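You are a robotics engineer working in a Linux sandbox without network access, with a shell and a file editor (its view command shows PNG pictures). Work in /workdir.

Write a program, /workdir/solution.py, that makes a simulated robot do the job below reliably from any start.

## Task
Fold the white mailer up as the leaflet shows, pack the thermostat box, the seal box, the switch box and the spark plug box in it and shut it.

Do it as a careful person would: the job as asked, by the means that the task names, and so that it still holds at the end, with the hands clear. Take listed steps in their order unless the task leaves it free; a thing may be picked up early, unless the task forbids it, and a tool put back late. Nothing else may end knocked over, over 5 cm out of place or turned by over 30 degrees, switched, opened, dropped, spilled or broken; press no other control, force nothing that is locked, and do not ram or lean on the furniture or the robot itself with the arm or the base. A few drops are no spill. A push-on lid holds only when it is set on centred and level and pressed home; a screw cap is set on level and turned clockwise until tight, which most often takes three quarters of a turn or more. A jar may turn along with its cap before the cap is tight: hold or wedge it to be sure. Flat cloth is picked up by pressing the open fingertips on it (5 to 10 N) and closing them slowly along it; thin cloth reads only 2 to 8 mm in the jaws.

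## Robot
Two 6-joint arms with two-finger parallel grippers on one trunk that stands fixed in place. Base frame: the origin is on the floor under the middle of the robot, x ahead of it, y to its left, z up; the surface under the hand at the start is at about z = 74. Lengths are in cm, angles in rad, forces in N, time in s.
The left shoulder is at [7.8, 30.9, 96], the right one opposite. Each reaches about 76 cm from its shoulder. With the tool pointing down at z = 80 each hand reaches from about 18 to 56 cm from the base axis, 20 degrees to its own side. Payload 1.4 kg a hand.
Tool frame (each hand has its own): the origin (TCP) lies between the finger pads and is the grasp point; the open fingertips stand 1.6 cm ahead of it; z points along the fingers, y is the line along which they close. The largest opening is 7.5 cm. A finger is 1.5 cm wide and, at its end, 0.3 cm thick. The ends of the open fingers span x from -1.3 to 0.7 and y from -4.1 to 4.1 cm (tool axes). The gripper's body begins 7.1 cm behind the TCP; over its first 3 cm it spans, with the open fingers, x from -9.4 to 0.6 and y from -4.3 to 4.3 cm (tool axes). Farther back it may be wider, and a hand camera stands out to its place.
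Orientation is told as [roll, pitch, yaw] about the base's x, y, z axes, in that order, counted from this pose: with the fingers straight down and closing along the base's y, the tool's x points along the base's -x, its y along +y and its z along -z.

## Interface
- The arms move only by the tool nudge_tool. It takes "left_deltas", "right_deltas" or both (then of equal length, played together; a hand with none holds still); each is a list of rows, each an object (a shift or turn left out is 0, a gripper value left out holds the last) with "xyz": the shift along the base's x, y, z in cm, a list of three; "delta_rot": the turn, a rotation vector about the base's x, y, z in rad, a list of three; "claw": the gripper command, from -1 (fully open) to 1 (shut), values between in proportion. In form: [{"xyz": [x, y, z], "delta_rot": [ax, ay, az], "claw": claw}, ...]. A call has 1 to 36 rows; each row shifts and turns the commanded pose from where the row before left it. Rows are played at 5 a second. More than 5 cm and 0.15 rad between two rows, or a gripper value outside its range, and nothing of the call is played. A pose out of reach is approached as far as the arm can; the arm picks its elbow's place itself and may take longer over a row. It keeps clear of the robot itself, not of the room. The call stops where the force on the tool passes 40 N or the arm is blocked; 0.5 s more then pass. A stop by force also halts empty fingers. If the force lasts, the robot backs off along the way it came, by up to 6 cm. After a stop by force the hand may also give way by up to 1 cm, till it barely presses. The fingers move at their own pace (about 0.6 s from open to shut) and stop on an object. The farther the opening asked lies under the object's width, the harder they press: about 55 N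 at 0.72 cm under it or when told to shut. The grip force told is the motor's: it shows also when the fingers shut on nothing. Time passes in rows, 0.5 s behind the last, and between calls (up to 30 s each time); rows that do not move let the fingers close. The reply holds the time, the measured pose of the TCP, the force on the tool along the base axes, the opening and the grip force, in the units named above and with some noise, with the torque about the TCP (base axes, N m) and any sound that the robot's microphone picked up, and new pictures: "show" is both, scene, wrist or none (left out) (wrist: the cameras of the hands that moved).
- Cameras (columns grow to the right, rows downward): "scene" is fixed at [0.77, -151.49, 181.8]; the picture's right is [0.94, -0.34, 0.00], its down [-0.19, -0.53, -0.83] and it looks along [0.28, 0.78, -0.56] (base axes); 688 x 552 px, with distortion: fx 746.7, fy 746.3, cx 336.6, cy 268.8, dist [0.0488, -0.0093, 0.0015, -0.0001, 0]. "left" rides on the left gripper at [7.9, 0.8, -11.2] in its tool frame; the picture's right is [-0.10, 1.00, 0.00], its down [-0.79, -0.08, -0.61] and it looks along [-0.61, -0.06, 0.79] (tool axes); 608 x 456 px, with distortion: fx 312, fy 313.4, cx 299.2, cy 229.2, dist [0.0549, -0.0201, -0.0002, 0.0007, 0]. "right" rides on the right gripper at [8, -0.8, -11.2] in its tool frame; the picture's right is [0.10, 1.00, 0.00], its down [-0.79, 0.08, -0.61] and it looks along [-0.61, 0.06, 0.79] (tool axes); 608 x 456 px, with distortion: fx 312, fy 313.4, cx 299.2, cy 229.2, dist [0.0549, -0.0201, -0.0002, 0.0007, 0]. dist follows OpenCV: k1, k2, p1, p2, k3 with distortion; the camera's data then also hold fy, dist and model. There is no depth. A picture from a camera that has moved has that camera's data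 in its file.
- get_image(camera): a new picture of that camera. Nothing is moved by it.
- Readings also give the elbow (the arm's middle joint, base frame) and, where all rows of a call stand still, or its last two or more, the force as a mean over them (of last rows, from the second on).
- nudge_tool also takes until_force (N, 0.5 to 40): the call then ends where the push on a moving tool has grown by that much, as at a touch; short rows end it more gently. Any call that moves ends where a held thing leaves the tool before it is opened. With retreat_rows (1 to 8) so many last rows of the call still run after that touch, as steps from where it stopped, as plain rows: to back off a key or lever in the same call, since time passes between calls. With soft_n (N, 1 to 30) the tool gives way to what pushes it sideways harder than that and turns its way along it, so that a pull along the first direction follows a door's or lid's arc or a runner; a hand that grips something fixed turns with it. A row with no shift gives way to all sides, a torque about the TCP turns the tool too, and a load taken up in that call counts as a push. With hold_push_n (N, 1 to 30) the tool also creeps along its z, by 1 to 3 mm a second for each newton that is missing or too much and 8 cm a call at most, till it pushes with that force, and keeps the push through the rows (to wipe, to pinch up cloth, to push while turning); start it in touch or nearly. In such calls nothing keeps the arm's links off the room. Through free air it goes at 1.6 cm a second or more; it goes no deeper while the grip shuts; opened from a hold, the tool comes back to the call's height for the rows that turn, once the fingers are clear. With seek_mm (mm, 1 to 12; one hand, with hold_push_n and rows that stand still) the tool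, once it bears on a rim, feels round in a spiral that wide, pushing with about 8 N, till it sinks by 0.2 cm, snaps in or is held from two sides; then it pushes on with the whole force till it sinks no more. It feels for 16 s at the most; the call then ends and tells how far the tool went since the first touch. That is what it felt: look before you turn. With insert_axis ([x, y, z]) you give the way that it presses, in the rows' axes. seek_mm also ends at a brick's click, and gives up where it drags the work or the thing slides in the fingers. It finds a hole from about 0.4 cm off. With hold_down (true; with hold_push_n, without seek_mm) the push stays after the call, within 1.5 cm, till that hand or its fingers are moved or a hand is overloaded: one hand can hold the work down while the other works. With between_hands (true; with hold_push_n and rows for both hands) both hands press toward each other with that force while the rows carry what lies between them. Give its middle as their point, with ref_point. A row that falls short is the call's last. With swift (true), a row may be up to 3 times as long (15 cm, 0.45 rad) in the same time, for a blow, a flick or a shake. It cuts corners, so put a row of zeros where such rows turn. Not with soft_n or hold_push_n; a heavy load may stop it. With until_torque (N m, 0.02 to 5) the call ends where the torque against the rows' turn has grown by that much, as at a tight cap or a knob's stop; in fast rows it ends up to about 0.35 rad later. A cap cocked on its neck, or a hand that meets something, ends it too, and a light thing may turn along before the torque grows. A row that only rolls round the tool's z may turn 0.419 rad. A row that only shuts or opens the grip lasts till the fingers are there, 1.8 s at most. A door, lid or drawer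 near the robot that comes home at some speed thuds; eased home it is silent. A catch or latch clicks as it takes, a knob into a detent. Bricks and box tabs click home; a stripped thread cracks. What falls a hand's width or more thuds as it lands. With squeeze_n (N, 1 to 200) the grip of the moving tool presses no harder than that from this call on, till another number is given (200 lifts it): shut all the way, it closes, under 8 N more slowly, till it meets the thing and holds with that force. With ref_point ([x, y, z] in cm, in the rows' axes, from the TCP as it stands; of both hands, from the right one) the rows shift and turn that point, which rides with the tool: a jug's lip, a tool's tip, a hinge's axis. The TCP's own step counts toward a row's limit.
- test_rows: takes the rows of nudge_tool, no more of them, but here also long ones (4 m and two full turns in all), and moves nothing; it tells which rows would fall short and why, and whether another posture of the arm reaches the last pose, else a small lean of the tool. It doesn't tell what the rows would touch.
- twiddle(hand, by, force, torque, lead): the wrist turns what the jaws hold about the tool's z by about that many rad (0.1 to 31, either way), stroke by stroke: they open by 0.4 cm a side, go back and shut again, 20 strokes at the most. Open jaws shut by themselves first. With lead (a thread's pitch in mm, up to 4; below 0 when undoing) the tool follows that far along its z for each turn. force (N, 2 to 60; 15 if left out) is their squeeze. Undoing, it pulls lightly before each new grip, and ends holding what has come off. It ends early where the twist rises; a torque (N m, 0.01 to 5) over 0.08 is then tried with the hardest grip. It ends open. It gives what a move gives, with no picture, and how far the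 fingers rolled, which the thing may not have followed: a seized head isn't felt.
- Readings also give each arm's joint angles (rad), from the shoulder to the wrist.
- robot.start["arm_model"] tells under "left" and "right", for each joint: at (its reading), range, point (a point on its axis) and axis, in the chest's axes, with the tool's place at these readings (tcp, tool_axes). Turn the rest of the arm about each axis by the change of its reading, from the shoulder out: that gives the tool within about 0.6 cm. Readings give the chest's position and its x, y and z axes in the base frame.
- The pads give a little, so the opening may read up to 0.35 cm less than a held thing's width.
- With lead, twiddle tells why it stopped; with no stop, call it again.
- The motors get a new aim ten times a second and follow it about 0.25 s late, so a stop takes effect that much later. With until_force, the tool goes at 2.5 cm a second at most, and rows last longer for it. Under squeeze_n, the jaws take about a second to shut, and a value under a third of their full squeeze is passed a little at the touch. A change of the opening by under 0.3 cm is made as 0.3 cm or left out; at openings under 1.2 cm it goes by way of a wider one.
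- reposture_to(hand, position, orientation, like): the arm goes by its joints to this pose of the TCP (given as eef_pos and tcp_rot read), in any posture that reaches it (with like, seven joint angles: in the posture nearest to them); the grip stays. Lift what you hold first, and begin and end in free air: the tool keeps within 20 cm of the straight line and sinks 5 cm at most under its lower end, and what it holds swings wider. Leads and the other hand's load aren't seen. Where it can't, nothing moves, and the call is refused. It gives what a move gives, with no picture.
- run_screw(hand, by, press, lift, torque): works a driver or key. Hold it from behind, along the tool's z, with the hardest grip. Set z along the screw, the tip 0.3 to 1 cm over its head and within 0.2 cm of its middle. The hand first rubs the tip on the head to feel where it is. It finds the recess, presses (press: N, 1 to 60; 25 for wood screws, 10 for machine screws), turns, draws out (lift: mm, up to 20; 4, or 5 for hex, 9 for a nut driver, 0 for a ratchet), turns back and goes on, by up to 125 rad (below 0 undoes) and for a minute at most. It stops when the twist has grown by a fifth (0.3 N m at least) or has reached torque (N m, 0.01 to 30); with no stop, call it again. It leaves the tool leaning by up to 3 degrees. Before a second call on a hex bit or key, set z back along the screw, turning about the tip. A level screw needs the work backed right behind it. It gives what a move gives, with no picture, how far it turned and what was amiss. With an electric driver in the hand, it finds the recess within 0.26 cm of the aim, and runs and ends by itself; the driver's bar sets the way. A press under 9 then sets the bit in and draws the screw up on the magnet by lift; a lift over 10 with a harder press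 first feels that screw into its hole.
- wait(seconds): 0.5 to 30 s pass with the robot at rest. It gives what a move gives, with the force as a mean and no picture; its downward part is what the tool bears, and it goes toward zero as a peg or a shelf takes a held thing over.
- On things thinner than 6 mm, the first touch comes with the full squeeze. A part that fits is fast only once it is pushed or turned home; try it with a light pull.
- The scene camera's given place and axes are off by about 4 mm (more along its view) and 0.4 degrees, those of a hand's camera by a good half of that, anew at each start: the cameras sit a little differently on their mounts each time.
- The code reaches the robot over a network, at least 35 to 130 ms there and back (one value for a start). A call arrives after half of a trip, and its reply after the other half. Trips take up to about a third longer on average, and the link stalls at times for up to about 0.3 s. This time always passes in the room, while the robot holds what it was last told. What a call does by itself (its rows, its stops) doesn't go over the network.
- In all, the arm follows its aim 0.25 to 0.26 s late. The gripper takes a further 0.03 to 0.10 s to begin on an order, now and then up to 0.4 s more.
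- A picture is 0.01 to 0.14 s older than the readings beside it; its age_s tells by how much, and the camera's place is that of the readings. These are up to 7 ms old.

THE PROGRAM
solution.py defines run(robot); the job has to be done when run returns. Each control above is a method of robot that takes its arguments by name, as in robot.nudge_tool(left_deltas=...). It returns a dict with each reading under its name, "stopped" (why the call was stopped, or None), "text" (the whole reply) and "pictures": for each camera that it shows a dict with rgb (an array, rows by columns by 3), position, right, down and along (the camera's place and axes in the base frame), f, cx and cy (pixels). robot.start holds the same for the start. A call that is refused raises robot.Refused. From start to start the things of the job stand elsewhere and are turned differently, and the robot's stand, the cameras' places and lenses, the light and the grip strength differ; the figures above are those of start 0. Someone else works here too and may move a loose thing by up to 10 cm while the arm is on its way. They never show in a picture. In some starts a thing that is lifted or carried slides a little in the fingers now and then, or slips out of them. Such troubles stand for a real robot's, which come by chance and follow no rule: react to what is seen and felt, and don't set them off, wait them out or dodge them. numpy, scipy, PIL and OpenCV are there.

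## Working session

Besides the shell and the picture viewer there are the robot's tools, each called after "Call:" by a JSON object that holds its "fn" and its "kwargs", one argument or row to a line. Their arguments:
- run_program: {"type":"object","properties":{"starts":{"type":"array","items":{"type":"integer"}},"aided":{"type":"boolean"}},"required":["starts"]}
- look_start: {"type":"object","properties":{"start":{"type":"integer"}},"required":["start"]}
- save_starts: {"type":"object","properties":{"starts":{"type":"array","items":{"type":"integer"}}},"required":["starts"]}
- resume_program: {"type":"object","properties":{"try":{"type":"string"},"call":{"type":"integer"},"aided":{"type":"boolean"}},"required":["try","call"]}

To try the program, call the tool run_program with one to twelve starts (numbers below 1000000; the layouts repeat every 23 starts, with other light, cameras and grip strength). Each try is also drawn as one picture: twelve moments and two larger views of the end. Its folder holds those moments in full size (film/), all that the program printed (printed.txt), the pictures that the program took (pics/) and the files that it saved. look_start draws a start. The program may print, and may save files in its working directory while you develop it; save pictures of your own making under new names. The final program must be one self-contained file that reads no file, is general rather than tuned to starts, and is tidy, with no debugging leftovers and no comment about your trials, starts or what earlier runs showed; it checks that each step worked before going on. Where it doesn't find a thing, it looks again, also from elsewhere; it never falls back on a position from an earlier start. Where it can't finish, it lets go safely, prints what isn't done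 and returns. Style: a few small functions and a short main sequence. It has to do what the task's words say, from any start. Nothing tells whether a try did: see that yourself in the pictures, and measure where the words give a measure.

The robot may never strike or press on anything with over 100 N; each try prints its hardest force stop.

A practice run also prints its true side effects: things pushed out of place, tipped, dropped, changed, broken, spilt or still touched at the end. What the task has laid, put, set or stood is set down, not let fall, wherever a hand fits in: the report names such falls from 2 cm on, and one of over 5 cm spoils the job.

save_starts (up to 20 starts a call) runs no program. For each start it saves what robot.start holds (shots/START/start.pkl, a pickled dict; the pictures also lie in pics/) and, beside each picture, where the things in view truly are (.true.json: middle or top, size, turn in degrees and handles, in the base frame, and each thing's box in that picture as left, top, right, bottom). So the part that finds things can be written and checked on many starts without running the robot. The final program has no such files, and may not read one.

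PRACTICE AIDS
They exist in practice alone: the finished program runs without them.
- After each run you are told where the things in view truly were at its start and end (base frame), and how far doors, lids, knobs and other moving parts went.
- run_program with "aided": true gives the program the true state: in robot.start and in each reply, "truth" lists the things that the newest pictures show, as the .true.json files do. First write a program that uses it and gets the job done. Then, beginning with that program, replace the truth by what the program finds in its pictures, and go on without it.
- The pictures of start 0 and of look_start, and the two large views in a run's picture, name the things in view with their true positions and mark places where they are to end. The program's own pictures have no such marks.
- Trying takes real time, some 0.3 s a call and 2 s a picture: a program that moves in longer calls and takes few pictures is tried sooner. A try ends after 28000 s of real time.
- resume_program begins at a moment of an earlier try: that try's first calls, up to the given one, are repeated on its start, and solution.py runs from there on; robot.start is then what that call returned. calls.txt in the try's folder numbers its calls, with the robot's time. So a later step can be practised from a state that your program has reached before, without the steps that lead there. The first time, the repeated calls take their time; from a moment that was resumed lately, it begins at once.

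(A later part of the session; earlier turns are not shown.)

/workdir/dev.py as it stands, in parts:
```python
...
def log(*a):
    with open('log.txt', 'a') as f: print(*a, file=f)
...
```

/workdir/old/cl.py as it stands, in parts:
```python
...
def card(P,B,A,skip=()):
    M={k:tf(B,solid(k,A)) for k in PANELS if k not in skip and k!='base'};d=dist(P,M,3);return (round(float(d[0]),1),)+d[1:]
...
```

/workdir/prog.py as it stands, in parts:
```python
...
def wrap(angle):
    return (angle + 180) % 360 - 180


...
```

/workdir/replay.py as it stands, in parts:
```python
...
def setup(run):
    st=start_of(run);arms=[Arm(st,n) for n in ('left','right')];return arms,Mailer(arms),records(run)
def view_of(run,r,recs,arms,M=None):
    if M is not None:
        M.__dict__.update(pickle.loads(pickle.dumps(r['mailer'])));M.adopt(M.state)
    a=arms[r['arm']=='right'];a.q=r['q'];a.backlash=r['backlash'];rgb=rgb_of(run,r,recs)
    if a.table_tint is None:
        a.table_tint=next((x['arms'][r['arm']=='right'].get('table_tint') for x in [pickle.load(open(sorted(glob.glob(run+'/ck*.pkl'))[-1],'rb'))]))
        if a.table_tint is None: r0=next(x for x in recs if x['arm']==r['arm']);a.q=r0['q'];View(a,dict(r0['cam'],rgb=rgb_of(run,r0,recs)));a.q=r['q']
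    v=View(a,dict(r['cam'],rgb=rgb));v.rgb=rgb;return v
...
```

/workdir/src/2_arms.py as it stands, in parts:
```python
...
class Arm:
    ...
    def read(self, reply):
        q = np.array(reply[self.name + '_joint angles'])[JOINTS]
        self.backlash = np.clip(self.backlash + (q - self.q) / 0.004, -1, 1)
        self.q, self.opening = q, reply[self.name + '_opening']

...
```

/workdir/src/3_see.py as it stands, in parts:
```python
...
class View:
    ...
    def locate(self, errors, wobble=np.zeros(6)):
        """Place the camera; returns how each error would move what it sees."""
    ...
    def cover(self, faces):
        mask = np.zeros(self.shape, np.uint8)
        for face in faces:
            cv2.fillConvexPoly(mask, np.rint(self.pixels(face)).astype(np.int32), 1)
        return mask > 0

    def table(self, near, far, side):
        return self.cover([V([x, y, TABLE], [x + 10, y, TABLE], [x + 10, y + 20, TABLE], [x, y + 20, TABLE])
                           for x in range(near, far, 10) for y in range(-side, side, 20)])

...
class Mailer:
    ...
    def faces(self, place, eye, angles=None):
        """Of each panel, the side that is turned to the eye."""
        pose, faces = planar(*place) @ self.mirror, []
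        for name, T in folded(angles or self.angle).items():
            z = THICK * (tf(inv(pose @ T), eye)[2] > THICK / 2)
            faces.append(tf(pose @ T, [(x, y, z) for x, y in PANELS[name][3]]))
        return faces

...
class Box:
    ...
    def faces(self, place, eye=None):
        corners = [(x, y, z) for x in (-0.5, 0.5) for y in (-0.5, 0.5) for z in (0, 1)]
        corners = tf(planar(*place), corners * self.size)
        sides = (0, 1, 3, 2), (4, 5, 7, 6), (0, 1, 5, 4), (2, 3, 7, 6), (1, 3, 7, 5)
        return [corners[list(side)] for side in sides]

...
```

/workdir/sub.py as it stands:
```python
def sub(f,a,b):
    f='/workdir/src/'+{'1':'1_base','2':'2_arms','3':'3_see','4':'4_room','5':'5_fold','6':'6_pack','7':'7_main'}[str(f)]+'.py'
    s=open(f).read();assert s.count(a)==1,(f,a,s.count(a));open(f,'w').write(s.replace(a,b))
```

```bash
cd /workdir && cat src/5_fold.py src/6_pack.py
```

```text
# ---------------------------------------------------------------- folding the walls

def arms_of(bot, direction):
    """The arm on the side to which a direction points, and the other one."""
    return bot.arms if direction[1] > 0 else bot.arms[::-1]


def peel(bot, mailer, flap):
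    """Raise a flat flap's edge: one pad presses behind the crease, the other draws the edge to it."""
    arm = arms_of(bot, mailer.pose[:3, 1])[0]
    y, way, length, inside = (-5.15, 1, 5.7, 1.05) if flap == 'front' else (20.91, -1, 5.19, 1.3)

    def at(slope, width, z=0, press=0, **options):
        C = mailer.pose @ frame([-3, y, 0], Rz(90 * way))
        R = Ry(slope - 2.3) @ aim(0, 0, -90 * way)
        return Step(C, V(inside, 0, THICK + z), R, V(0, 0, -press), width, way, **options)

    lift = [V(inside, 0, 0) + polar(angle, length) for angle in np.linspace(5, 45, 9)]
    lift = [(np.arctan2(z, x) / D, np.hypot(x, z)) for x, _, z in lift]
    for squeeze in (15, 12, 18, 15):
        approach(bot, mailer, arm, lambda: at(10 * way, OPEN, 6.5))
        bot.move(arm, at(0, OPEN, 2.5), at(0, OPEN, 1.5), speed=6, free=True)
        bot.settle(arm)
        bot.move(arm, at(0, OPEN), at(0, OPEN, 0, 23, rows=3, twist=(0, -20, 0)), speed=2)
        bot.move(arm, at(0, inside + length, 0, 23, twist=(0, -20, 0), ask=0), rest=4, squeeze_n=squeeze)
        bot.move(arm, *[at(*pose, 0, 23, twist=(0, 30, 0), ask=length - 1.2) for pose in lift], speed=8, rest=0)
        held, slope = arm.opening > length - 0.8, lift[-1][0]
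        bot.wait(2 if held else 0.5)
        bot.move(arm, at(slope, OPEN, 0, 23), at(slope, OPEN), at(slope, OPEN, 5), speed=8, rest=0, squeeze_n=200)
        mailer.touched(0.7)
        mailer.expect({flap: 18 if held else 6}, 6)
        if held:
            return
    raise Stuck(f'the edge of the {flap} flap does not come up')


def sweep(bot, arm, C, tool, radius, start, end, load, most):
    """Push a flap round its crease C and hold it there; the push grows while the fingertip lags."""
    goal, at, arm.load = start, start, load
    for _ in range(16):
        last, goal = goal, min(end, max(goal, at + 28))
        bot.move(arm, *[Step(C, polar(t, radius) - polar(t + 90, 0.45), tool(t),
                             along=polar(t + 90 - (last - at) / 2, 1 / radius))
                        for t in np.linspace(last, goal, 4)[1:]], speed=8, rest=0)
        x, _, z = tf(inv(C), arm.tip(arm.q)[:3, 3])
        at = wrap(np.arctan2(z, x) / D - 90) + 90 + np.arctan2(0.45, radius) / D
        if at > end - 2.5:
            break
        normal = C[:3, :3] @ polar(at + 90, 1)
        stiffness = radius ** 2 / (normal @ arm.compliance() @ normal)
        arm.load = np.clip(arm.load + 0.7 * (goal - at) * D * stiffness, 0, most)
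    bot.wait(3)


def slide_under(bot, mailer, arm, name, shift, R, edge):
    """Bring the shut fingertips along the table under a raised edge; returns the crease's frame."""
    def C():
        return mailer.crease(name) @ frame([0, shift, 0])

    approach(bot, mailer, arm, lambda: Step(C(), V(edge + 3.2, 0, 7), R, w=0))
    bot.move(arm, Step(C(), V(edge + 1.7, 0, 1), R), Step(C(), V(edge + 1.2, 0, 0.35), R), speed=8, free=True)
    bot.move(arm, Step(C(), V(edge - 1.1, 0, 0.35), R))
    return C()


def fold_back(bot, mailer):
    """Lift the lid by its tuck flap, reach under it and fold the back wall."""
    mailer.face(V(1, 0, 0))
    arm, holder = arms_of(bot, mailer.pose[:3, 1])
    flat = mailer.angle['back'] < 35
    for flap in ('front', 'tuck'):
        if flat and mailer.angle[flap] < 11:
            peel(bot, mailer, flap)

    def hold(z, push=(0, 0, 0)):
        return Step(mailer.pose, V(0, -2.8, THICK + z), aim(80, 54, -90), push, w=0, rows=3)

    def tool(t):
        return aim(193, np.interp(t, (90, 150), (58, 42)), 90)

    go_home(bot, arm)
    approach(bot, mailer, holder, lambda: hold(7))
    bot.move(holder, hold(1), hold(0), hold(0, (0, 4, -21)), speed=5)
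    C = mailer.crease('back')
    if flat:
        C = slide_under(bot, mailer, arm, 'back', 0, tool(0), 20.9)
        path = [*zip(np.linspace(5, 92, 12), np.linspace(19.8, 18.4, 12)), (75, 19), (55, 19.5), (35, 18)]
        bot.move(arm, *[Step(C, polar(*point), tool(0)) for point in path], speed=12, rest=0)
    else:
        bot.travel({arm: Step(C, V(24, 0, 7), tool(0), w=0)})
    bot.move(arm, Step(C, polar(12, 12), tool(0)), Step(C, V(4.7, 0, 0.8), tool(0)), speed=12)
    sweep(bot, arm, C, tool, 4.6, 30, 163, 14, 80)
    bot.move(arm, *[Step(C, polar(t, 5), tool(t)) for t in (150, 130, 110, 90, 65)],
             Step(C, V(14, 0, 3), tool(0)), Step(C, V(22, 0, 14), tool(0)), speed=9, rest=0)
    rise(bot, [holder], 10)
    mailer.touched()
    mailer.expect({'back': 90, 'lid': 0, 'tuck': 15, '+back ear': -28, '-back ear': -28}, 8)
    mailer.expect({'+wing': 0, '-wing': 0}, 3)
    look(bot, mailer, 'back')
    return mailer.angle['back'] > 78


def fold_front(bot, mailer):
    """The holder comes in leaning away from the lid, and only stands up once it presses."""
    mailer.face(V(1, 0, 0))
    holder, arm = arms_of(bot, mailer.pose[:3, 1])
    if mailer.angle['front'] < 11:
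        peel(bot, mailer, 'front')

    def hold(x, y, z, tilt=18, push=(0, 0, 0)):
        return Step(mailer.pose, V(x, y, z), Rx(tilt) @ aim(-5, 25, 5), push, w=0, rows=3)

    def tool(t):
        return aim(168, np.interp(t, (60, 150), (60, 55)), -90)

    approach(bot, mailer, holder, lambda: hold(-4, -3, 26, 0))
    bot.move(holder, hold(-3.5, -3, 16, 9), hold(-2.5, -1, 7), hold(-1, 1.3, 1.3), speed=12, free=True)
    bot.move(holder, hold(-1, 1.3, THICK), hold(-1, 1.3, THICK, 18, (0, 0, -14)), speed=3, rest=0)
    bot.move(holder, hold(-1, 1.3, THICK, 0, (0, -3, -16)), speed=7)
    C = slide_under(bot, mailer, arm, 'front', 1.5, tool(0), 5.7)
    sweep(bot, arm, C, tool, 4.6, 15, 150, 12, 80)
    bot.move(arm, *[Step(C, polar(t, 5), tool(t)) for t in (130, 110, 90, 65)],
             Step(C, V(9, 0, 12), tool(0)), speed=8, rest=0)
    bot.move(holder, hold(-1, 1.3, THICK, 16, (0, 0, -12)), hold(-1, 1.3, THICK, 16), hold(-2.5, 0.5, 7, 16),
             hold(-3.5, -3, 16, 9), hold(-4, -3, 26, 0), speed=12, rest=0)
    mailer.touched()
    mailer.expect({'front': 85, '+front ear': -8, '-front ear': -8}, 8)
    look(bot, mailer, 'front')
    return 70 < mailer.angle['front'] < 110


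def front_grip(pose, z=0, **options):
    return Step(pose, V(-4, -5.15, 3.1 + z), aim(0, 28), **options)


def wall_grip(pose, y=-1, z=2.2, **options):
    return Step(pose, V(8.49, y, z), Rx(30) @ aim(180, 0, -90), **options)


def take_front(bot, mailer, arm):
    """Grip the front wall, turn the tray's front to the robot and press it on the table."""
    def wall():
        return mailer.pose @ frame([0, -4.5 * np.cos(mailer.angle['front'] * D), 0])

    approach(bot, mailer, arm, lambda: front_grip(wall(), 20, w=4))
    bot.move(arm, front_grip(wall(), 5), speed=12, free=True)
    bot.move(arm, front_grip(wall()), speed=6)
    bot.grip(arm, 0, squeeze=40)
    if not 0.1 < arm.opening < 0.6:
        raise Stuck('the front wall is not in the fingers')
    start, end = planar(*mailer.place), planar(*TRAY)
    poses = [between(start, end, share) @ mailer.mirror for share in np.linspace(0, 1, 7)]
    bot.move(arm, *[front_grip(pose, 0.3) for pose in poses], speed=12)
    bot.move(arm, front_grip(poses[-1]), front_grip(poses[-1], push=(0, 0, -16), rows=3), speed=5)
    mailer.touched(1, TRAY)
    mailer.expect({'front': 90}, 2)


def leave_front(bot, mailer, arm):
    bot.move(arm, here(arm), rest=0)
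    bot.grip(arm, 3)
    bot.move(arm, front_grip(mailer.pose @ frame([-2, 0, 0]), 5),
             front_grip(mailer.pose @ frame([-10, -2, 0]), 12), speed=12, rest=0)


def take_wall(bot, mailer, arm):
    """Grip the finished wall on the -x side and press it on the table."""
    def side():
        return mailer.pose @ MIRROR

    approach(bot, mailer, arm, lambda: wall_grip(side() @ frame([5, 0, 0]), -4, 12, w=3.4))
    bot.move(arm, wall_grip(side(), -2, 7.5), wall_grip(side()), speed=8, free=True)
    bot.grip(arm, 0, squeeze=40)
    if not 0.6 < arm.opening < 1.3:
        raise Stuck('the side wall is not in the fingers')
    bot.move(arm, wall_grip(side(), push=(0, 0, -15), rows=3))
    mailer.touched(0.4)


def leave_wall(bot, pose, arm):
    bot.move(arm, here(arm), rest=0)
    bot.grip(arm, 2.6)
    bot.move(arm, wall_grip(pose, -2.5, 8), wall_grip(pose @ frame([5, 0, 0]), -5, 13), speed=10, rest=0)


def backstop(mailer, arm, y=5.9, x=0, z=3):
    """The shut fingertips behind the back wall, from this arm's side and as slantwise as it reaches."""
    side = mailer.pose @ (WORLD if mailer.pose[:3, 0] @ arm.own[:3, 1] < 0 else MIRROR)
    for heading in range(195, 179, -3):
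        q = arm.solve(Step(side, V(11, 8.3, 3), aim(heading, 55, -90)).T, 0.01)
        if q is not None and q[3] < 1.28:
            break
    return Step(side, V(x, y, z), aim(heading, 55, -90), w=0)


def brace(bot, mailer, arm, x=0, y=5.9):
    bot.travel({arm: backstop(mailer, arm, 6.8, 16, 6)})
    bot.move(arm, backstop(mailer, arm, 8.3, 11), backstop(mailer, arm, 8.3, 7), backstop(mailer, arm, y, x), speed=10)


def unbrace(bot, mailer, arm):
    bot.move(arm, backstop(mailer, arm, 7, 6), backstop(mailer, arm, 6.8, 15, 7), speed=10, rest=0)


def stand_back(bot, mailer, arm):
    """Push the back wall upright again after its ear has bent it back."""
    for y in (5.1, 4.6, 4.1):
        brace(bot, mailer, arm, 6, y)
        unbrace(bot, mailer, arm)
        bot.travel({arm: side_grip(mailer, V(17, 0, 7), 58, tilt=12)})
        mailer.expect({'back': 88}, 8)
        mailer.expect({'lid': 0}, 1.5)
        check_place(bot, mailer, arm)
        if mailer.angle['back'] > 85:
            return


def fold_in(bot, mailer, arm, flap, y, axes, start, end):
    """Fold an ear or a wing in from the +x side; axes gives the tool's in the mailer's frame."""
    def C():
        return mailer.crease(flap) @ frame([0, y, 0])

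    def tool(t):
        return C()[:3, :3].T @ mailer.pose[:3, :3] @ axes(np.clip(t / 90, 0, 1))

    approach(bot, mailer, arm, lambda: Step(C(), polar(start, 4.1) + polar(start + 18, 7), tool(0), w=0))
    bot.move(arm, Step(C(), polar(start, 4.1), tool(0)), speed=8, free=True)
    sweep(bot, arm, C(), tool, 3.7, start, end, 3, 25)
    bot.move(arm, *[Step(C(), polar(t, 3.8), tool(t)) for t in (125, 100, 70)],
             Step(C(), V(9, 0, 4.5), tool(70)), speed=9, rest=0)
    mailer.expect({flap: 87}, 6)


def fold_ears(bot, mailer, arm):
    """Fold both ears in until they are seen to stay there, then push them square."""
    def at(x, z):
        return Step(mailer.pose, V(x, 0, z), aim(180, 55), w=4)

    ears = {'+front ear': (-8.2, lambda share: aim(180, 55)),
            '+back ear': (8.2, lambda share: aim(168 - 30 * share, 55, 14 - 10 * share))}
    for _ in range(4):
        for flap, (y, axes) in ears.items():
            if mailer.angle[flap] < 55:
                fold_in(bot, mailer, arm, flap, y, axes, min(mailer.angle[flap], -5) - 24, 152)
        bot.travel({arm: at(24, 7)})
        mailer.see([bot.view(arm)], ears)
        if all(mailer.angle[flap] >= 55 for flap in ears):
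            return bot.move(arm, at(14, 5), at(11.5, 2.8), at(7.6, 2.8), at(12, 3.5), speed=9, rest=0)
    raise Stuck('an ear does not stay in')


def side_grip(mailer, p, lean, width=0, push=(0, 0, 0), tilt=30):
    """The inner fingertip at p, counted from the crease of the +x side flap."""
    return Step(mailer.crease('+outer') @ frame([0, -1, 0]), p, Rx(tilt) @ aim(180, lean, -90), push, w=width, finger=1)


def raise_side(bot, mailer, arm, holder, tip):
    """Bring the flat side flap up and over the ears; the holder tips the tray to let a finger under it."""
    def low(x, z):
        return side_grip(mailer, V(x, 0, z), 58, tilt=12)

    approach(bot, mailer, arm, lambda: low(17, 7))
    rest, tipped = here(holder), mailer.pose @ tip @ inv(mailer.pose) @ here(holder).T
    pressing = here(holder, push=(0, 0, -17), rows=3)
    bot.move(holder, rest, Step(WORLD, tipped[:3, 3], tipped[:3, :3]), speed=6)
    bot.move(arm, low(15, 1.2), low(10.6, 0.8), speed=7, free=True)
    bot.both({arm: [low(10.6, 2.5)], holder: [rest, pressing]}, speed=5)
    bot.move(arm, *[side_grip(mailer, polar(t, 10.4 - 2.5 * u) - polar(t + 90, 0.4), 58 - 28 * u, 3.4 * u * u,
                              polar(t + 90, 1), 12 + 18 * u)
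                    for u, t in zip(np.linspace(0, 1, 6), np.linspace(25, 92, 6))], speed=10, rest=0)
    bot.move(arm, *[side_grip(mailer, V(0, 0, 5.81) + polar(t, 2.1) - polar(t + 90, 0.35), 43 - t / 7, 3.3, polar(t + 90, 3.5))
                    for t in (110, 130, 150, 170, 185, 195)], speed=4, rest=0)


def catch_side(bot, mailer, arm):
    """Stand a rolled side flap that has sprung back up again, with a finger on either side of it."""
    def astride(angle, out=0):
        return side_grip(mailer, polar(angle + 21, 6) + polar(angle, out), 105 - angle, 3.7, tilt=angle / 3)

    start = min(mailer.angle['+outer'], 90)
    approach(bot, mailer, arm, lambda: astride(start, 8))
    bot.move(arm, astride(start, 2), *[astride(angle) for angle in np.linspace(start, 90, 5)], speed=5, rest=0)


def roll(bot, mailer, arm):
    """Push the end of the side flap down inside the tray and pinch it to the wall."""
    path = ((-2.6, 4, 10, (1, 0, -3)), (-2.8, 2.4, 3, (1, 0, -1)), (-3, 1.1, 0, (0, 0, 0)))
    mailer.expect({'+outer': 51, '+top': 48, '+inner': 64}, 8)
    bot.move(arm, *[side_grip(mailer, V(x, 0, z), lean, 3.3, push) for x, z, lean, push in path], speed=4, rest=0)
    bot.move(arm, side_grip(mailer, V(-2.3, 0, 1.1), 0, 2.5), side_grip(mailer, V(-0.8, 0, 1.1), 0, 0.8),
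             speed=2, rest=0, squeeze_n=35)
    bot.grip(arm, 0, squeeze=35)


def seat(bot, mailer, arm):
    """Stroke the rolled wall down in a light grip until its tab clicks."""
    for squeeze, press in ((7, 14), (7, 18), (12, 22), (7, 18), (16, 24), (12, 22)):
        with suppress(Stuck):
            bot.grip(arm, 1.5)
            bot.move(arm, wall_grip(mailer.pose, z=2.8), rest=0)
            bot.grip(arm, 0.9 - squeeze / 60, squeeze)
            bot.wait(0.5)
            bot.move(arm, wall_grip(mailer.pose, push=(0, 0, -press), rows=4))
            bot.move(arm, wall_grip(mailer.pose, z=1.8), rest=0)
        if 'click' in bot.heard:
            return True
    return False


def fold_side(bot, mailer, number):
    """Ears in and wall rolled on the +x side, holding the front wall or the finished side."""
    if mailer.locked_sides == number:
        return True
    first, flat = number == 1, mailer.angle['+outer'] < 25
    holder, arm = arms_of(bot, -(planar(*TRAY) @ mailer.mirror)[:3, 0])
    (take_front if first else take_wall)(bot, mailer, holder)
    check_place(bot, mailer, arm)
    if flat:
        fold_ears(bot, mailer, arm)
    if first:
        stand_back(bot, mailer, arm)
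    bot.heard = ''
    if flat:
        raise_side(bot, mailer, arm, holder, about((-8.8, 5.15, 0), Rx(-5) @ Ry(-5)) if first else
                   about((-8.8, 0, 0), Ry(-7.5)) @ frame([0, 0, 0.3]))
    else:
        catch_side(bot, mailer, arm)
    roll(bot, mailer, arm)
    bot.move(holder, here(holder, push=(0, 0, -6), rows=3))
    if seat(bot, mailer, arm):
        mailer.locked_sides = number
        mailer.expect({'+top': 83, '+inner': 97}, 0.3)
        mailer.expect(dict.fromkeys(('+outer', '+front ear', '+back ear', 'back', 'front'), 89.5), 0.3)
    leave_wall(bot, mailer.pose, arm)
    if first:
        leave_front(bot, mailer, holder)
    else:
        leave_wall(bot, mailer.pose @ MIRROR, holder)
    mailer.touched()
    look(bot, mailer, '+outer')
    if mailer.angle['+outer'] < 70:
        mailer.locked_sides = number - 1
    return mailer.locked_sides == number
# ---------------------------------------------------------------- packing and shutting

def work_from(mailer, arm):
    """Let the tray's +x side be this arm's."""
    mailer.face(-arm.own[:3, 1])


def shows(views, mailer, box):
    """Whether a box is seen inside the tray."""
    points = [tf(inv(mailer.pose), p) for view in views for p in box.patches(view, box.spot[3] + box.size[2])]
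    return any(abs(x) < 8 and abs(y) < 5 for x, y, _ in points)


def fetch(bot, mailer, box):
    """Take a box as it is to be held in the tray; one that lies awkwardly is first set down anew."""
    for _ in range(4):
        views = find(bot, [box])
        arm = nearest_arm(bot, box)
        holds = grasps(arm, mailer, box, [box.lean], box.period)
        if not holds:
            park(bot, mailer, box, views, lambda p: 100 * (abs(p[1]) < 27))
        elif pick(bot, arm, box, holds[0]):
            return arm
    raise Stuck(f'the {box.name} cannot be taken')


def pack(bot, mailer, box):
    """Set a box down at its spot in the tray, on the side of the arm that brings it."""
    arm = fetch(bot, mailer, box)
    work_from(mailer, arm)
    entry, x, y, z = box.spot

    def at(*p):
        return Step(mailer.pose, V(*p), Rx(17) @ aim(180, box.lean) if box.lean < 30 else aim(90, box.lean))

    bot.travel({arm: at(21, -4, 5)}, speed=14)
    bot.move(arm, at(17, -4, 5), at(15, -4, 9.5), speed=10, free=True)
    check_place(bot, mailer, arm)
    bot.move(arm, at(entry, -2, 9.5), at(entry, y - 0.5, 8), at(entry, y, z + 2.1), at(x, y, z + 2.1),
             speed=10, free=True)
    bot.settle(arm)
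    bot.move(arm, at(x, y, z + 0.75 + 0.3 * (box.lean < 30)), speed=4)
    release(bot, arm)
    bot.move(arm, at(x, y - 1.5, 9), at(x + 6, -6, 12), speed=12, rest=0)
    mailer.touched(0.2)
    return shows(look(bot, mailer), mailer, box)


def tuck_grip(mailer, out=1.6, tuck=None, lid=None, **options):
    """The fingers on both faces of the tuck flap, so far out from its crease."""
    angles = mailer.angle | {name: angle for name, angle in (('tuck', tuck), ('lid', lid)) if angle is not None}
    slope = angles['back'] - 90 + angles['lid'] + angles['tuck']
    return Step(mailer.pose, tf(folded(angles)['tuck'], (2.5, 20.91 + out, 0.15)), Rx(slope) @ aim(180, 28), **options)


def take_tuck(bot, mailer, arm):
    """Grip the tuck flap from the +x side and press the tray down by it."""
    approach(bot, mailer, arm, lambda: tuck_grip(mailer, 9, w=5))
    bot.move(arm, tuck_grip(mailer), speed=7, free=True)
    bot.grip(arm, 0, squeeze=40)
    if not 0.1 < arm.opening < 0.6:
        raise Stuck('the tuck flap is not in the fingers')
    bot.move(arm, tuck_grip(mailer, push=(0, 0, -10), rows=3))
    mailer.touched(0.3)


def leave_tuck(bot, mailer, arm):
    bot.move(arm, here(arm), rest=0)
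    bot.grip(arm, 4)
    bot.move(arm, tuck_grip(mailer, 9), speed=12, rest=0)


def fold_wing(bot, mailer, arm):
    holder = bot.other(arm)
    work_from(mailer, holder)
    take_tuck(bot, mailer, holder)
    work_from(mailer, arm)
    fold_in(bot, mailer, arm, '+wing', 16, lambda share: aim(168 - 38 * share, 62, 14 - 10 * share), -22, 170)
    work_from(mailer, holder)
    leave_tuck(bot, mailer, holder)
    work_from(mailer, arm)
    look(bot, mailer, '+wing')
    return mailer.angle['+wing'] > 92 - 6 * bot.retrying


def fold_tuck(bot, mailer, arm):
    work_from(mailer, arm)
    take_tuck(bot, mailer, arm)
    brace(bot, mailer, bot.other(arm))
    bot.move(arm, *[tuck_grip(mailer, tuck=t, lid=-11 * t / 94, push=(0, 0, -4), twist=(14, 0, 0))
                    for t in (30, 45, 60, 75, 85, 94)], speed=10)
    bot.wait(2)
    mailer.expect({'tuck': 54, 'lid': 0}, 6)
    bot.move(arm, tuck_grip(mailer, tuck=75), tuck_grip(mailer), speed=12)
    leave_tuck(bot, mailer, arm)
    unbrace(bot, mailer, bot.other(arm))
    mailer.touched()
    look(bot, mailer, 'tuck')
    return mailer.angle['tuck'] > 40


def corner_grip(pose, lid, tuck, out, clear):
    """One fingertip on the tuck flap, so far out from its crease, and the other so far clear of the lid."""
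    places, tilt = folded({'back': 90, 'lid': lid, 'tuck': tuck}), Rx(np.clip(0.46 * lid - 1, 0, 24))
    p, across = tf(places['tuck'], (0, 20.91 + out, 0)), tilt[:, 1]
    span = -(tf(inv(places['lid']), p)[2] + clear) / (places['lid'][:3, 2] @ across)
    push = Rx(lid) @ V(0, -2 * (clear < 0.5), 0)
    return Step(pose, p + span * across, tilt @ aim(180, 28), push, w=min(span, OPEN), finger=-1)


def shut(bot, mailer, arm, boxes):
    """Bring the lid down with the tuck flap bent in, feed that behind the front wall and press."""
    other, lid = bot.other(arm), min(mailer.angle['lid'], 55) * (mailer.angle['lid'] > 12)
    work_from(mailer, arm)

    def pose():
        return mailer.pose @ frame([0, -0.4, -0.3])

    def first(away):
        return corner_grip(pose() @ frame(Rx(lid / 2) @ V(0, 0, away)), lid, 55, 2.6, 2.2)

    def pads(y, z, tilt, width, press, finger=1):
        return Step(pose(), V(0, y, z), Rx(tilt) @ aim(180, 28), V(0, 0, -press), width, finger, rows=3)

    def follow(steps):
        behind = backstop(mailer, other, 5.8)
        for step in np.repeat(steps, 2):
            bot.firmly({arm: [step], other: [behind]}, speed=5, squeeze_n=25)
        arm.bias = np.zeros(6)
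        if arm.tip(arm.q)[2, 3] > arm.tip(arm.goal)[2, 3] + 1.4:
            raise Stuck('the lid does not come down')

    brace(bot, mailer, other)
    approach(bot, mailer, arm, lambda: first(5))
    bot.move(arm, first(3.5), first(2), speed=10, free=True)
    bend = [corner_grip(pose(), lid + more, tuck, out, clear)
            for more, tuck, out, clear in ((0, 75, 2.3, 2.1), (1, 98, 2.3, 2), (3, 114, 2.8, 1.5), (4, 114, 3.4, 0.8))]
    down = [corner_grip(pose(), angle, 110.5 + angle / 12, 3.6, 0.3) for angle in (10, 22, 34, 44, 52, 58) if angle >= lid + 3]
    feed = [pads(-4.2, 7.1, 20, 4.2, 2), pads(-4.4, 6.9, 17, 3.7, 3), pads(-5.9, 7, 8, 5.2, 3), pads(-6.5, 6, 3, 5.2, 4)]
    follow(bend[:3])
    follow(bend[3:] + down + feed)
    other.bias = np.zeros(6)
    presses = [pads(-1.3, 6.1, 3, 5.2, press, -1) for press in (8, 15, 15, 0)]
    bot.move(arm, *presses, lifted(presses[-1], 9), speed=4, squeeze_n=200)
    unbrace(bot, mailer, other)
    mailer.touched()
    mailer.expect({'lid': 90, 'tuck': 90}, 3)
    bot.wait(3)
    views = look(bot, mailer, 'lid', 'tuck')
    return mailer.angle['lid'] > 85 and mailer.angle['tuck'] > 75 and not any(shows(views, mailer, box) for box in boxes)
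```

```bash
cd /workdir && cat dev.py | head -120; cat replay.py; cat rb.py; cat build; ls runs | tail -20
```

```text
# ======== development wrapper
import sys, pickle, base64, zlib, time as _time, traceback
np.set_printoptions(precision=2, suppress=True, linewidth=200)
RESUME = None
STOP = ''
DEV = {}
SHORT = {'front wall':'F','back wall':'B','lid':'Lid','tuck flap':'T','front ear':'fe','back ear':'be','outer wall':'o','wall top':'t','inner wall':'i','lid wing':'w'}
MINE = {'front':'F','back':'B','lid':'Lid','tuck':'T','front ear':'fe','back ear':'be','outer':'o','top':'t','inner':'i','wing':'w'}
def log(*a):
    with open('log.txt', 'a') as f: print(*a, file=f)
def where():
    f = sys._getframe(); o = []
    while f:
        if f.f_code.co_filename == where.__code__.co_filename and f.f_lineno < log.__code__.co_firstlineno and f.f_code.co_name not in ('send','move','both','play','run','attempt','firmly','view','see','<listcomp>','<lambda>','update'):
            o.append('%s:%d' % (f.f_code.co_name, f.f_lineno))
        f = f.f_back
    return '>'.join(o[::-1])
class Counted:
    def __init__(s, robot):
        s.r = robot; s.n = 0; s.Refused = robot.Refused; s.start = robot.start; s.T = {}; s.shown = {}; s.clock = 0; s.note(robot.start)
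    def note(s, r):
        t = r.get('truth') or []; s.fresh = set()
        for x in (t['things'] if isinstance(t, dict) else t):
            n = x['name']
            if 'now' in x and n.startswith('white'):
                n = n[13:]; pre = ''
                if n.startswith(('left', 'right')): pre = n[0].upper(); n = n.split(' ', 1)[1]
                s.T[pre + SHORT[n]] = x['now']; s.fresh.add(pre + SHORT[n])
            elif 'centre' in x and 'yaw' in x:
                k = 'M' if n == 'white mailer' else n.split()[0][:6]
                s.T[k] = V(*x['centre'][:2], x['yaw'], x['centre'][2] - 74, x['tilt']); s.fresh.add(k)
    def changes(s):
        o = []
        for k, v in s.T.items():
            old = s.shown.get(k)
            if np.ndim(v):
                if old is None or np.any(np.abs(v - old) > (.25, .25, 1.5, .25, 1.5)): o.append('%s(%.1f %.1f %.0f z%.1f t%.0f)' % (k, *v)); s.shown[k] = v
            elif abs(v - (old or 0)) >= 3: o.append('%s=%.0f' % (k, v)); s.shown[k] = v
        return ' '.join(o)
    def __getattr__(s, k):
        def f(*a, **kw):
            s.n += 1; r = getattr(s.r, k)(*a, **kw); s.note(r); s.clock = r.get('clock', s.clock)
            extra = [t for t in r.get('text', '').split('\n') if t and k != 'get_image' and not t.startswith(('left_', 'right_', 'chest', 'clock', 'left joints', 'right joints', 'stops so far'))]
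            o = ''
            if 'bot' in DEV and k == 'nudge_tool':
                B = DEV['mailer'].pose
                for arm in DEV['bot'].arms:
                    if arm.name + '_deltas' in kw:
                        q = np.array(r[arm.name + '_joint angles'])[JOINTS]; p = tf(inv(B), arm.tip(q)[:3, 3]); g = tf(inv(B), arm.tip(arm.goal)[:3, 3])
                        o += ' %s(%.1f %.1f %.1f)e(%.1f %.1f %.1f)F(%.0f %.0f %.0f)o%.2f' % (arm.name[0].upper(), *p, *(p - g), *(B[:3, :3].T @ r[arm.name + '_ft_force']), r[arm.name + '_opening'])
            if k != 'get_image': log('%d t%.0f %s%s |' % (s.n, s.clock, where(), o), s.changes(), '>>' + str(extra) if extra else '')
            return r
        return f
_view = Bot.view
def view(self, arm):
    picture = self.robot.get_image(camera=arm.name)['pictures'][arm.name]
    v = View(arm, picture); v.n = self.robot.n; M = DEV['mailer']
    with open('views.pkl', 'ab') as f:
        pickle.dump(dict(n=v.n, arm=arm.name, q=arm.q, backlash=arm.backlash, where=where(), T=dict(self.robot.T), fresh=self.robot.fresh, cam={k: x for k, x in picture.items() if k != 'rgb'},
                         mailer={k: x for k, x in M.__dict__.items() if k != 'arms'}), f)
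    return v
Bot.view = view
def true_angle(M, name):
    T = DEV['bot'].robot.T
    if name[0] in '+-': return T.get('RL'[int((name[0] == '+') != (M.mirror[0, 0] > 0))] + MINE[name[1:]])
    return T.get(MINE[name])
_fit, _update, _find, _judge = Mailer.fit, Mailer.update, Box.find, Mailer.judge
def fit(self, *a):
    r = _fit(self, *a); DEV.setdefault('shares', []).append('%.2f' % r[0]); return r
def update(self, v):
    t0 = _time.process_time(); DEV['shares'] = []; ok = _update(self, v); T = DEV['bot'].robot.T
    e = self.place - T['M'][:3] if 'M' in T else self.place.copy(); e[2] = wrap(e[2])
    bad = ' '.join('%s %.0f/%.0f' % (n, self.angle[n], true_angle(self, n)) for n in FLAPS if true_angle(self, n) is not None and abs(self.angle[n] - true_angle(self, n)) > 4)
    log('%d   see %s %s %s %s err(%.2f %.2f %.1f) sd %.2f cpu %.1f' % (v.n, v.arm.name[0], where(), '/'.join(DEV['shares']), 'ok' if ok else 'NO', *e, np.sqrt(self.cov[48, 48] + self.cov[49, 49]), _time.process_time() - t0), bad)
    return ok
def find_box(self, views, *a):
    t0 = _time.process_time(); ok = _find(self, views, *a); t = DEV['bot'].robot.T.get(self.name.split()[0][:6])
    e = self.place - t[:3] if t is not None else self.place.copy(); e[2] = (e[2] + self.period / 2) % self.period - self.period / 2
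    log('%d   box %s %s %s err(%.2f %.2f %.0f) cpu %.1f' % (views[-1].n, self.name[:6], where(), 'ok' if ok else 'NO', *e, _time.process_time() - t0))
    return ok
def judge(self, views, flap):
    a = self.angle[flap]; r = _judge(self, views, flap)
    if r: log('  JUDGE', flap, round(a), '->', self.angle[flap], 'true', true_angle(self, flap))
    return r
Mailer.fit, Mailer.update, Box.find, Mailer.judge = fit, update, find_box, judge
_stuck = Stuck.__init__
def stuck(self, *a): log('STUCK', where(), *a); _stuck(self, *a)
Stuck.__init__ = stuck
_run, _job, _attempt, _Bot, _Mailer = run, job, attempt, Bot.__init__, Mailer.__init__
class Done(Exception): pass
class Noted:
    def __init__(s, step, f): s.step, s.f = step, f
    def __call__(s, *a): return s.f(*a)
    def __eq__(s, o): return s.step is o
def bot_init(self, robot): _Bot(self, robot); DEV['bot'] = self
def mailer_init(self, arms): _Mailer(self, arms); DEV['mailer'] = self
Bot.__init__, Mailer.__init__ = bot_init, mailer_init
def job(bot, boxes):
    steps = _job(bot, boxes); DEV['steps'] = list(steps); DEV['boxes'] = steps[1][2]; ck = DEV.get('ck')
    if ck:
        for arm, d in zip(bot.arms, ck['arms']): arm.__dict__.update(d)
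        DEV['mailer'].__dict__.update(ck['mailer']); bot.reply = ck['reply']; bot.robot.T.update(ck['T'])
        for box, p in zip(DEV['boxes'], ck['boxes']): box.place = p
        steps = steps[[s[0] for s in steps].index(ck['name']):]
    return steps
def attempt(bot, mailer, boxes, step, *arguments):
    k, name = next((k, s[0]) for k, s in enumerate(DEV['steps']) if s[1] is step and all(a is b for a, b in zip(s[2:], arguments)) and not DEV.get(k))
    DEV[k] = True
    slim = lambda r: {k: v for k, v in r.items() if k not in ('truth', 'text', 'pictures')}
    start = dict(slim(bot.robot.start), text='', pictures={n: {k: v for k, v in p.items() if k != 'rgb'} for n, p in bot.robot.start['pictures'].items()})
    pickle.dump(dict(name=name, n=bot.robot.n, start=start, reply=slim(bot.reply), arms=[a.__dict__ for a in bot.arms], T=bot.robot.T,
                     mailer={k: v for k, v in mailer.__dict__.items() if k != 'arms'}, boxes=[b.place for b in DEV['boxes']]), open('ck%02d.pkl' % k, 'wb'))
    if STOP and STOP in name: raise Done()
    log('## %d %s (call %d)' % (k, name, bot.robot.n))
    def noted(*a):
        r = step(*a)
        if r is not None and not r: log('NOT OK', name)
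        return r
import sys,pickle,glob,cv2,json,os
import numpy as np
from prog import *
np.set_printoptions(precision=2,suppress=True,linewidth=200)
def records(run):
    out=[]
    with open(run+'/views.pkl','rb') as f:
        while True:
            try: out.append(pickle.load(f))
            except EOFError: return out
def start_of(run): return pickle.load(open(sorted(glob.glob(run+'/ck*.pkl'))[0],'rb'))['start']
def rgb_of(run,r,recs):
    files=sorted(f for f in glob.glob(run+'/pics/*.png') if not f.endswith('scene.png') and not os.path.basename(f).startswith('000'))
    files=files[-len(recs):]
    return cv2.imread(files[[x['n'] for x in recs].index(r['n'])])[:,:,::-1].copy()
def setup(run):
    st=start_of(run);arms=[Arm(st,n) for n in ('left','right')];return arms,Mailer(arms),records(run)
def view_of(run,r,recs,arms,M=None):
    if M is not None:
        M.__dict__.update(pickle.loads(pickle.dumps(r['mailer'])));M.adopt(M.state)
    a=arms[r['arm']=='right'];a.q=r['q'];a.backlash=r['backlash'];rgb=rgb_of(run,r,recs)
    if a.table_tint is None:
        a.table_tint=next((x['arms'][r['arm']=='right'].get('table_tint') for x in [pickle.load(open(sorted(glob.glob(run+'/ck*.pkl'))[-1],'rb'))]))
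        if a.table_tint is None: r0=next(x for x in recs if x['arm']==r['arm']);a.q=r0['q'];View(a,dict(r0['cam'],rgb=rgb_of(run,r0,recs)));a.q=r['q']
    v=View(a,dict(r['cam'],rgb=rgb));v.rgb=rgb;return v
def draw(v,M,boxes=()):
    im=v.rgb[:,:,::-1].copy();v.locate(v.arm.errors)
    for f in M.faces(M.place,v.eye)+[f for b in boxes for f in b.faces(b.place)]:
        P=np.vstack([np.linspace(a,b,6) for a,b in zip(f,np.roll(f,-1,0))])
        cv2.polylines(im,[np.int32(v.pixels(P)*8)],True,(0,0,255),1,cv2.LINE_AA,3)
    return im
if __name__=='__main__':
    run=glob.glob('runs/'+sys.argv[1]+'*')[0];arms,M,recs=setup(run);ims=[]
    for n in map(int,sys.argv[2].split(',')):
        r=next(x for x in recs if x['n']==n);v=view_of(run,r,recs,arms,M);ok=M.update(v);im=draw(v,M)
        cv2.putText(im,'%d %s'%(n,ok),(5,20),0,.7,(0,255,255),2);ims.append(im)
        if 'CARD' in os.environ: ims.append(cv2.cvtColor(np.uint8(np.nan_to_num(np.clip(getattr(v,os.environ['CARD']),0,1)*255,nan=90)),cv2.COLOR_GRAY2BGR))
    k=2 if len(ims)<=4 else 3
    ims+=[ims[0]*0]*(-len(ims)%k);cv2.imwrite('/tmp/a.png',np.vstack([np.hstack(ims[i:i+k]) for i in range(0,len(ims),k)]))
import pickle, numpy as np
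from prog import *
np.set_printoptions(precision=2, suppress=True, linewidth=200)
ck=pickle.load(open('runs/064_start13/ck13.pkl','rb'))
class R: start=ck['start']
bot=Bot(R)
for a,d in zip(bot.arms,ck['arms']): a.__dict__.update(d)
M=Mailer(bot.arms); M.__dict__.update(ck['mailer']); M.adopt(M.state)
arm=bot.right
print(arm.low,arm.high, M.place)
work_from(M,bot.left)
for X in (38,40.5,43):
  for yaw in (-98,-90,-82):
    M.state[48:51]=X,0,yaw
    for h,l in ((195,55),(195,45),(188,55),(188,45)):
      o=[]
      for y,x,z in ((6.8,16,6),(8.3,11,3),(8.3,1,3),(5.8,0,3)):
        T=Step(M.pose@MIRROR if M.pose[:3,0]@arm.own[:3,1]>0 else M.pose,V(x,y,z),aim(h,l,-90)).T
        q=arm.solve(T,0.5)
        o.append('None' if q is None else '%4.1fdeg j%d %.2f'%(gap(arm.tip(q),T)[1]/D,np.argmin(np.minimum(q-arm.low,arm.high-q)),np.min(np.minimum(q-arm.low,arm.high-q))))
      print(X,yaw,h,l,o, q)
#!/bin/bash
# ./build            -> prog.py only;  ./build final -> solution.py;  [CK=...] [STOP=name] ./build dev -> solution.py with dev wrapper
python3 - <<'PY'
import glob
open('prog.py','w').write('\n\n\n'.join(open(f).read().strip('\n') for f in sorted(glob.glob('src/[1-9]*.py')))+'\n')
PY
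python3 -m py_compile prog.py || exit 1
[ "$1" = final ] && cp prog.py solution.py
if [ "$1" = dev ]; then cat prog.py dev.py $EXTRA > solution.py; echo "STOP='$STOP'" >> solution.py
python3 - <<'PY'
import os,pickle,base64,zlib
cks=os.environ.get('CK','').split()
if cks:
    ck=[pickle.load(open(c,'rb')) for c in cks];print('calls',[c['n'] for c in ck])
    open('solution.py','a').write("RESUME='%s'\n"%base64.b64encode(zlib.compress(pickle.dumps(ck))).decode())
PY
python3 -m py_compile solution.py; fi
063_start7
064_start11
064_start12
064_start13
064_start14
064_start2
064_start7
065_start15
065_start16
065_start17
065_start18
065_start19
065_start20
066_start19
067_start21
067_start22
067_start23
067_start24
067_start26
067_start29
```

```bash
cd /workdir && grep -l "not where it was" runs/06[4-7]*/printed.txt; for f in $(grep -l "not where it was" runs/06[4-7]*/printed.txt); do echo $f; grep -B3 "not where it was" $f | cut -c1-200 | head -12; done
```

```text
(no output)
```

```bash
cd /workdir && ls runs/067_start24 | head -30; grep -l "not where it was" runs/06[4-7]*/log.txt; for f in $(grep -l "not where it was" runs/06[4-7]*/log.txt); do echo $f; grep -B1 "not where it was" $f | cut -c1-220 | head -12; done
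```

```text
calls.txt
ck00.pkl
ck01.pkl
ck02.pkl
ck03.pkl
ck04.pkl
ck05.pkl
ck06.pkl
ck07.pkl
ck08.pkl
ck09.pkl
ck10.pkl
ck11.pkl
ck12.pkl
ck13.pkl
ck14.pkl
film
film.png
log.txt
pics
printed.txt
solution.py
views.pkl
runs/064_start13/log.txt
runs/067_start22/log.txt
runs/067_start29/log.txt
runs/064_start13/log.txt
553   see l fold_tuck:1438>take_tuck:1408>approach:849>check_place:839 0.34/0.12 NO err(-1.98 -0.95 -3.2) sd 0.19 cpu 0.2 tuck 23/18 -wing 99/94
STUCK fold_tuck:1438>take_tuck:1408>approach:849>check_place:841 the mailer is not where it was
--
577   see l fold_tuck:1438>take_tuck:1408>approach:849>check_place:839 0.00/0.77 ok err(-0.80 -0.61 -1.1) sd 0.22 cpu 0.2 +wing 110/100
STUCK fold_tuck:1438>take_tuck:1408>approach:849>check_place:841 the mailer is not where it was
runs/067_start22/log.txt
477   see l fold_tuck:1467>take_tuck:1437>approach:849>check_place:839 0.34/0.19 NO err(0.25 -0.52 0.6) sd 0.19 cpu 0.2 
STUCK fold_tuck:1467>take_tuck:1437>approach:849>check_place:841 the mailer is not where it was
runs/067_start29/log.txt
529   see l fold_tuck:1467>take_tuck:1437>approach:849>check_place:839 0.32/0.12 NO err(0.69 -0.23 -0.4) sd 0.19 cpu 0.2 
STUCK fold_tuck:1467>take_tuck:1437>approach:849>check_place:841 the mailer is not where it was
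```

```bash
cd /workdir && cat > ms.py <<'EOF'
import sys,glob,re
from replay import *
for run in sorted(glob.glob('runs/06[2-7]_*')):
    try: lines=open(run+'/log.txt').read().split('\n')
    except: continue
    ns=[(int(l.split()[0]),l) for l in lines if 'check_place' in l and '  see ' in l and (' NO ' in l or '/0.' in l.split('err')[0])]
    if not ns: continue
    try: arms,M,recs=setup(run)
    except Exception as e: print(run,e); continue
    for n,l in ns:
        r=next((x for x in recs if x['n']==n),None)
        if r is None: continue
        try: v=view_of(run,r,recs,arms,M)
        except Exception as e: print(run,n,e); continue
        v.locate(v.arm.errors)
        c=v.card[v.cover(M.faces(M.place,v.eye))&v.table(20,80,70)]
        T=r['T']['M'];e=M.place-T[:3]
        print(run[5:],n,re.sub(r':\d+','',l.split()[3])[:34].ljust(34),l.split()[4],l.split()[5],'bare %d fin %d all %d  %.2f  prior err %.1f %.1f %.0f'%(np.sum(c<.12),np.isfinite(c).sum(),len(c),np.sum(c<.12)/max(1,np.isfinite(c).sum()),e[0],e[1],wrap(e[2])))
EOF
timeout 550 python3 ms.py 2>&1 | awk '/ NO / || $(NF-2)>2 || $(NF-2)<-2 || $(NF-1)>2 || $(NF-1)<-2' | cut -c1-150 | head -70
```

```text
063_start11 566 put_in_place>take_front>approach>c 0.38/0.33 NO bare 686 fin 14277 all 22473  0.05  prior err 0.7 -0.2 -0
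063_start11 682 put_in_place>take_front>approach>c 0.39/0.45 NO bare 676 fin 13894 all 21710  0.05  prior err 0.7 -0.2 0
063_start4 368 pack>check_place                   0.28/0.17 NO bare 1392 fin 40801 all 46838  0.03  prior err -0.8 0.2 1
063_start4 418 pack>check_place                   0.33/0.45 NO bare 1155 fin 37692 all 47281  0.03  prior err -0.9 0.3 1
064_start13 553 fold_tuck>take_tuck>approach>check 0.34/0.12 NO bare 2753 fin 12943 all 25803  0.21  prior err -2.0 -1.0 -3
064_start13 577 fold_tuck>take_tuck>approach>check 0.00/0.77 ok bare 12909 fin 20679 all 29857  0.62  prior err -5.7 -2.6 -2
065_start16 374 pack>check_place                   0.17/0.56 NO bare 824 fin 40768 all 47373  0.02  prior err 0.1 -1.3 -1
065_start16 424 pack>check_place                   0.33/0.44 NO bare 840 fin 39256 all 49624  0.02  prior err 0.0 -1.3 -2
067_start21 275 fold_side>take_front>approach>chec 0.07/0.33 NO bare 5503 fin 21883 all 22582  0.25  prior err 6.2 -0.3 -2
067_start21 287 fold_side>take_front>approach>chec 0.53/0.38 ok bare 3036 fin 22023 all 22028  0.14  prior err 4.8 -0.3 -1
067_start21 301 fold_side>take_front>approach>chec 0.17/0.42 NO bare 12959 fin 35996 all 36770  0.36  prior err 5.7 -1.2 -0
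067_start22 435 fold_wing>fold_in>approach>check_p 0.22/0.39 NO bare 291 fin 6853 all 15809  0.04  prior err 0.2 -0.4 -1
067_start22 477 fold_tuck>take_tuck>approach>check 0.34/0.19 NO bare 1537 fin 9530 all 24254  0.16  prior err 0.2 -0.5 1
067_start22 485 fold_tuck>take_tuck>approach>check 0.30/0.00 NO bare 1491 fin 9290 all 24105  0.16  prior err 0.2 -0.5 -0
067_start23 309 fold_side>fold_ears>fold_in>approa 0.37/0.59 NO bare 214 fin 12065 all 16173  0.02  prior err -0.3 -0.0 -0
067_start29 529 fold_tuck>take_tuck>approach>check 0.32/0.12 NO bare 2269 fin 10590 all 25896  0.21  prior err 0.7 -0.2 -0
```

```bash
cd /workdir && python3 - <<'EOF'
from sub import sub
sub(3,"return np.sum(card < 0.12) > 0.12 * np.isfinite(card).sum()","return np.sum(card < 0.12) > 0.14 * len(card)")
EOF
./build; grep -n "STUCK\|##\|box " runs/067_start24/log.txt | cut -c1-150 | sed -n 1,70p | grep -v "make_room" | head -50; grep -n "seal(" runs/067_start24/log.txt | cut -c1-200 | sed 's/ [LR](.*|//' | head
```

```text
1:## 0 find the mailer (call 0)
35:## 1 make room (call 33)
146:## 2 fold the back wall (call 151)
208:## 3 fold the front wall (call 212)
232:## 4 fold the first side (call 235)
285:STUCK fold_side:1364>seat:1334>grip:453>stopped_row:436 stopped in row 1 (left hand): the force on the tool passed its limit at 40 N (the readings
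331:## 5 turn to the other side (call 332)
332:## 6 fold the second side (call 332)
392:## 7 pack the thermostat box (call 391)
395:397   box thermo pack:1408>fetch:1396>find:875 ok err(1.27 -1.59 -2) cpu 0.1
397:399   box thermo pack:1408>fetch:1401>pick:909 ok err(1.14 -1.69 -2) cpu 0.0
415:## 8 pack the switch box (call 416)
418:422   box switch pack:1408>fetch:1396>find:875 ok err(-1.52 -1.05 -2) cpu 0.1
420:424   box switch pack:1408>fetch:1401>pick:909 ok err(-1.60 -0.97 -2) cpu 0.0
436:## 9 pack the seal box (call 439)
439:445   box seal b pack:1408>fetch:1396>find:875 ok err(0.05 -2.21 -3) cpu 0.3
440:STUCK pack:1408>fetch:1400>park:982 there is no room for the seal box
448:456   box seal b pack:1408>fetch:1396>find:875 ok err(0.21 -2.08 -3) cpu 0.2
449:STUCK pack:1408>fetch:1400>park:982 there is no room for the seal box
457:467   box seal b pack:1408>fetch:1396>find:875 ok err(-0.23 -2.02 -3) cpu 0.2
459:469   box seal b pack:1408>fetch:1400>park:977>pick:909 ok err(0.55 -1.69 -1) cpu 0.0
462:STUCK pack:1408>fetch:1400>park:977>pick:914 the seal box is not in the fingers
471:483   box seal b pack:1408>fetch:1396>find:875 ok err(0.28 -2.05 -3) cpu 0.2
473:485   box seal b pack:1408>fetch:1400>park:977>pick:909 ok err(0.59 -1.81 -1) cpu 0.0
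483:498   box seal b pack:1408>fetch:1396>find:875 ok err(1.43 -1.16 0) cpu 0.2
485:500   box seal b pack:1408>fetch:1401>pick:909 ok err(1.09 -1.49 0) cpu 0.1
503:## 10 pack the spark plug box (call 517)
506:523   box spark  pack:1408>fetch:1396>find:875 ok err(-1.40 -1.50 -1) cpu 0.1
508:525   box spark  pack:1408>fetch:1401>pick:909 ok err(-1.55 -1.22 -3) cpu 0.0
525:## 11 fold the left wing (call 541)
549:## 12 fold the right wing (call 564)
2:1 t3 survey:856>look:828>scan:867>travel:336 M(49.1 -5.1 -63 z0.1 t0) thermo(38.8 33.1 -150 z1.3 
461:471 t782 pack:1408>fetch:1400>park:977>pick:912>grip:453 seal(66.6 22.9 32 z0.9 t0) 
464:473 t785 back_off:1553>let_go:1547 seal(63.6 24.4 33 z0.9 t0) 
475:487 t805 pack:1408>fetch:1400>park:977>pick:912>grip:453 seal(64.1 24.6 34 z0.9 t0) 
476:488 t806 pack:1408>fetch:1400>park:977>pick:916>rise:821 seal(63.6 24.6 34 z4.1 t1) 
477:489 t813 pack:1408>fetch:1400>park:980>set_down:926>travel:336 seal(35.6 48.2 -150 z4.2 t2) 
478:490 t815 pack:1408>fetch:1400>park:980>set_down:927 seal(35.8 48.6 -150 z1.0 t2) 
479:491 t816 pack:1408>fetch:1400>park:980>set_down:928>release:922>grip:453 seal(35.8 48.6 -150 z0.9 t0) 
487:502 t835 pack:1408>fetch:1401>pick:912>grip:453 seal(35.6 49.0 -148 z0.9 t0) 
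488:503 t836 pack:1408>fetch:1401>pick:916>rise:821 seal(35.4 48.9 -148 z5.4 t0) 
```

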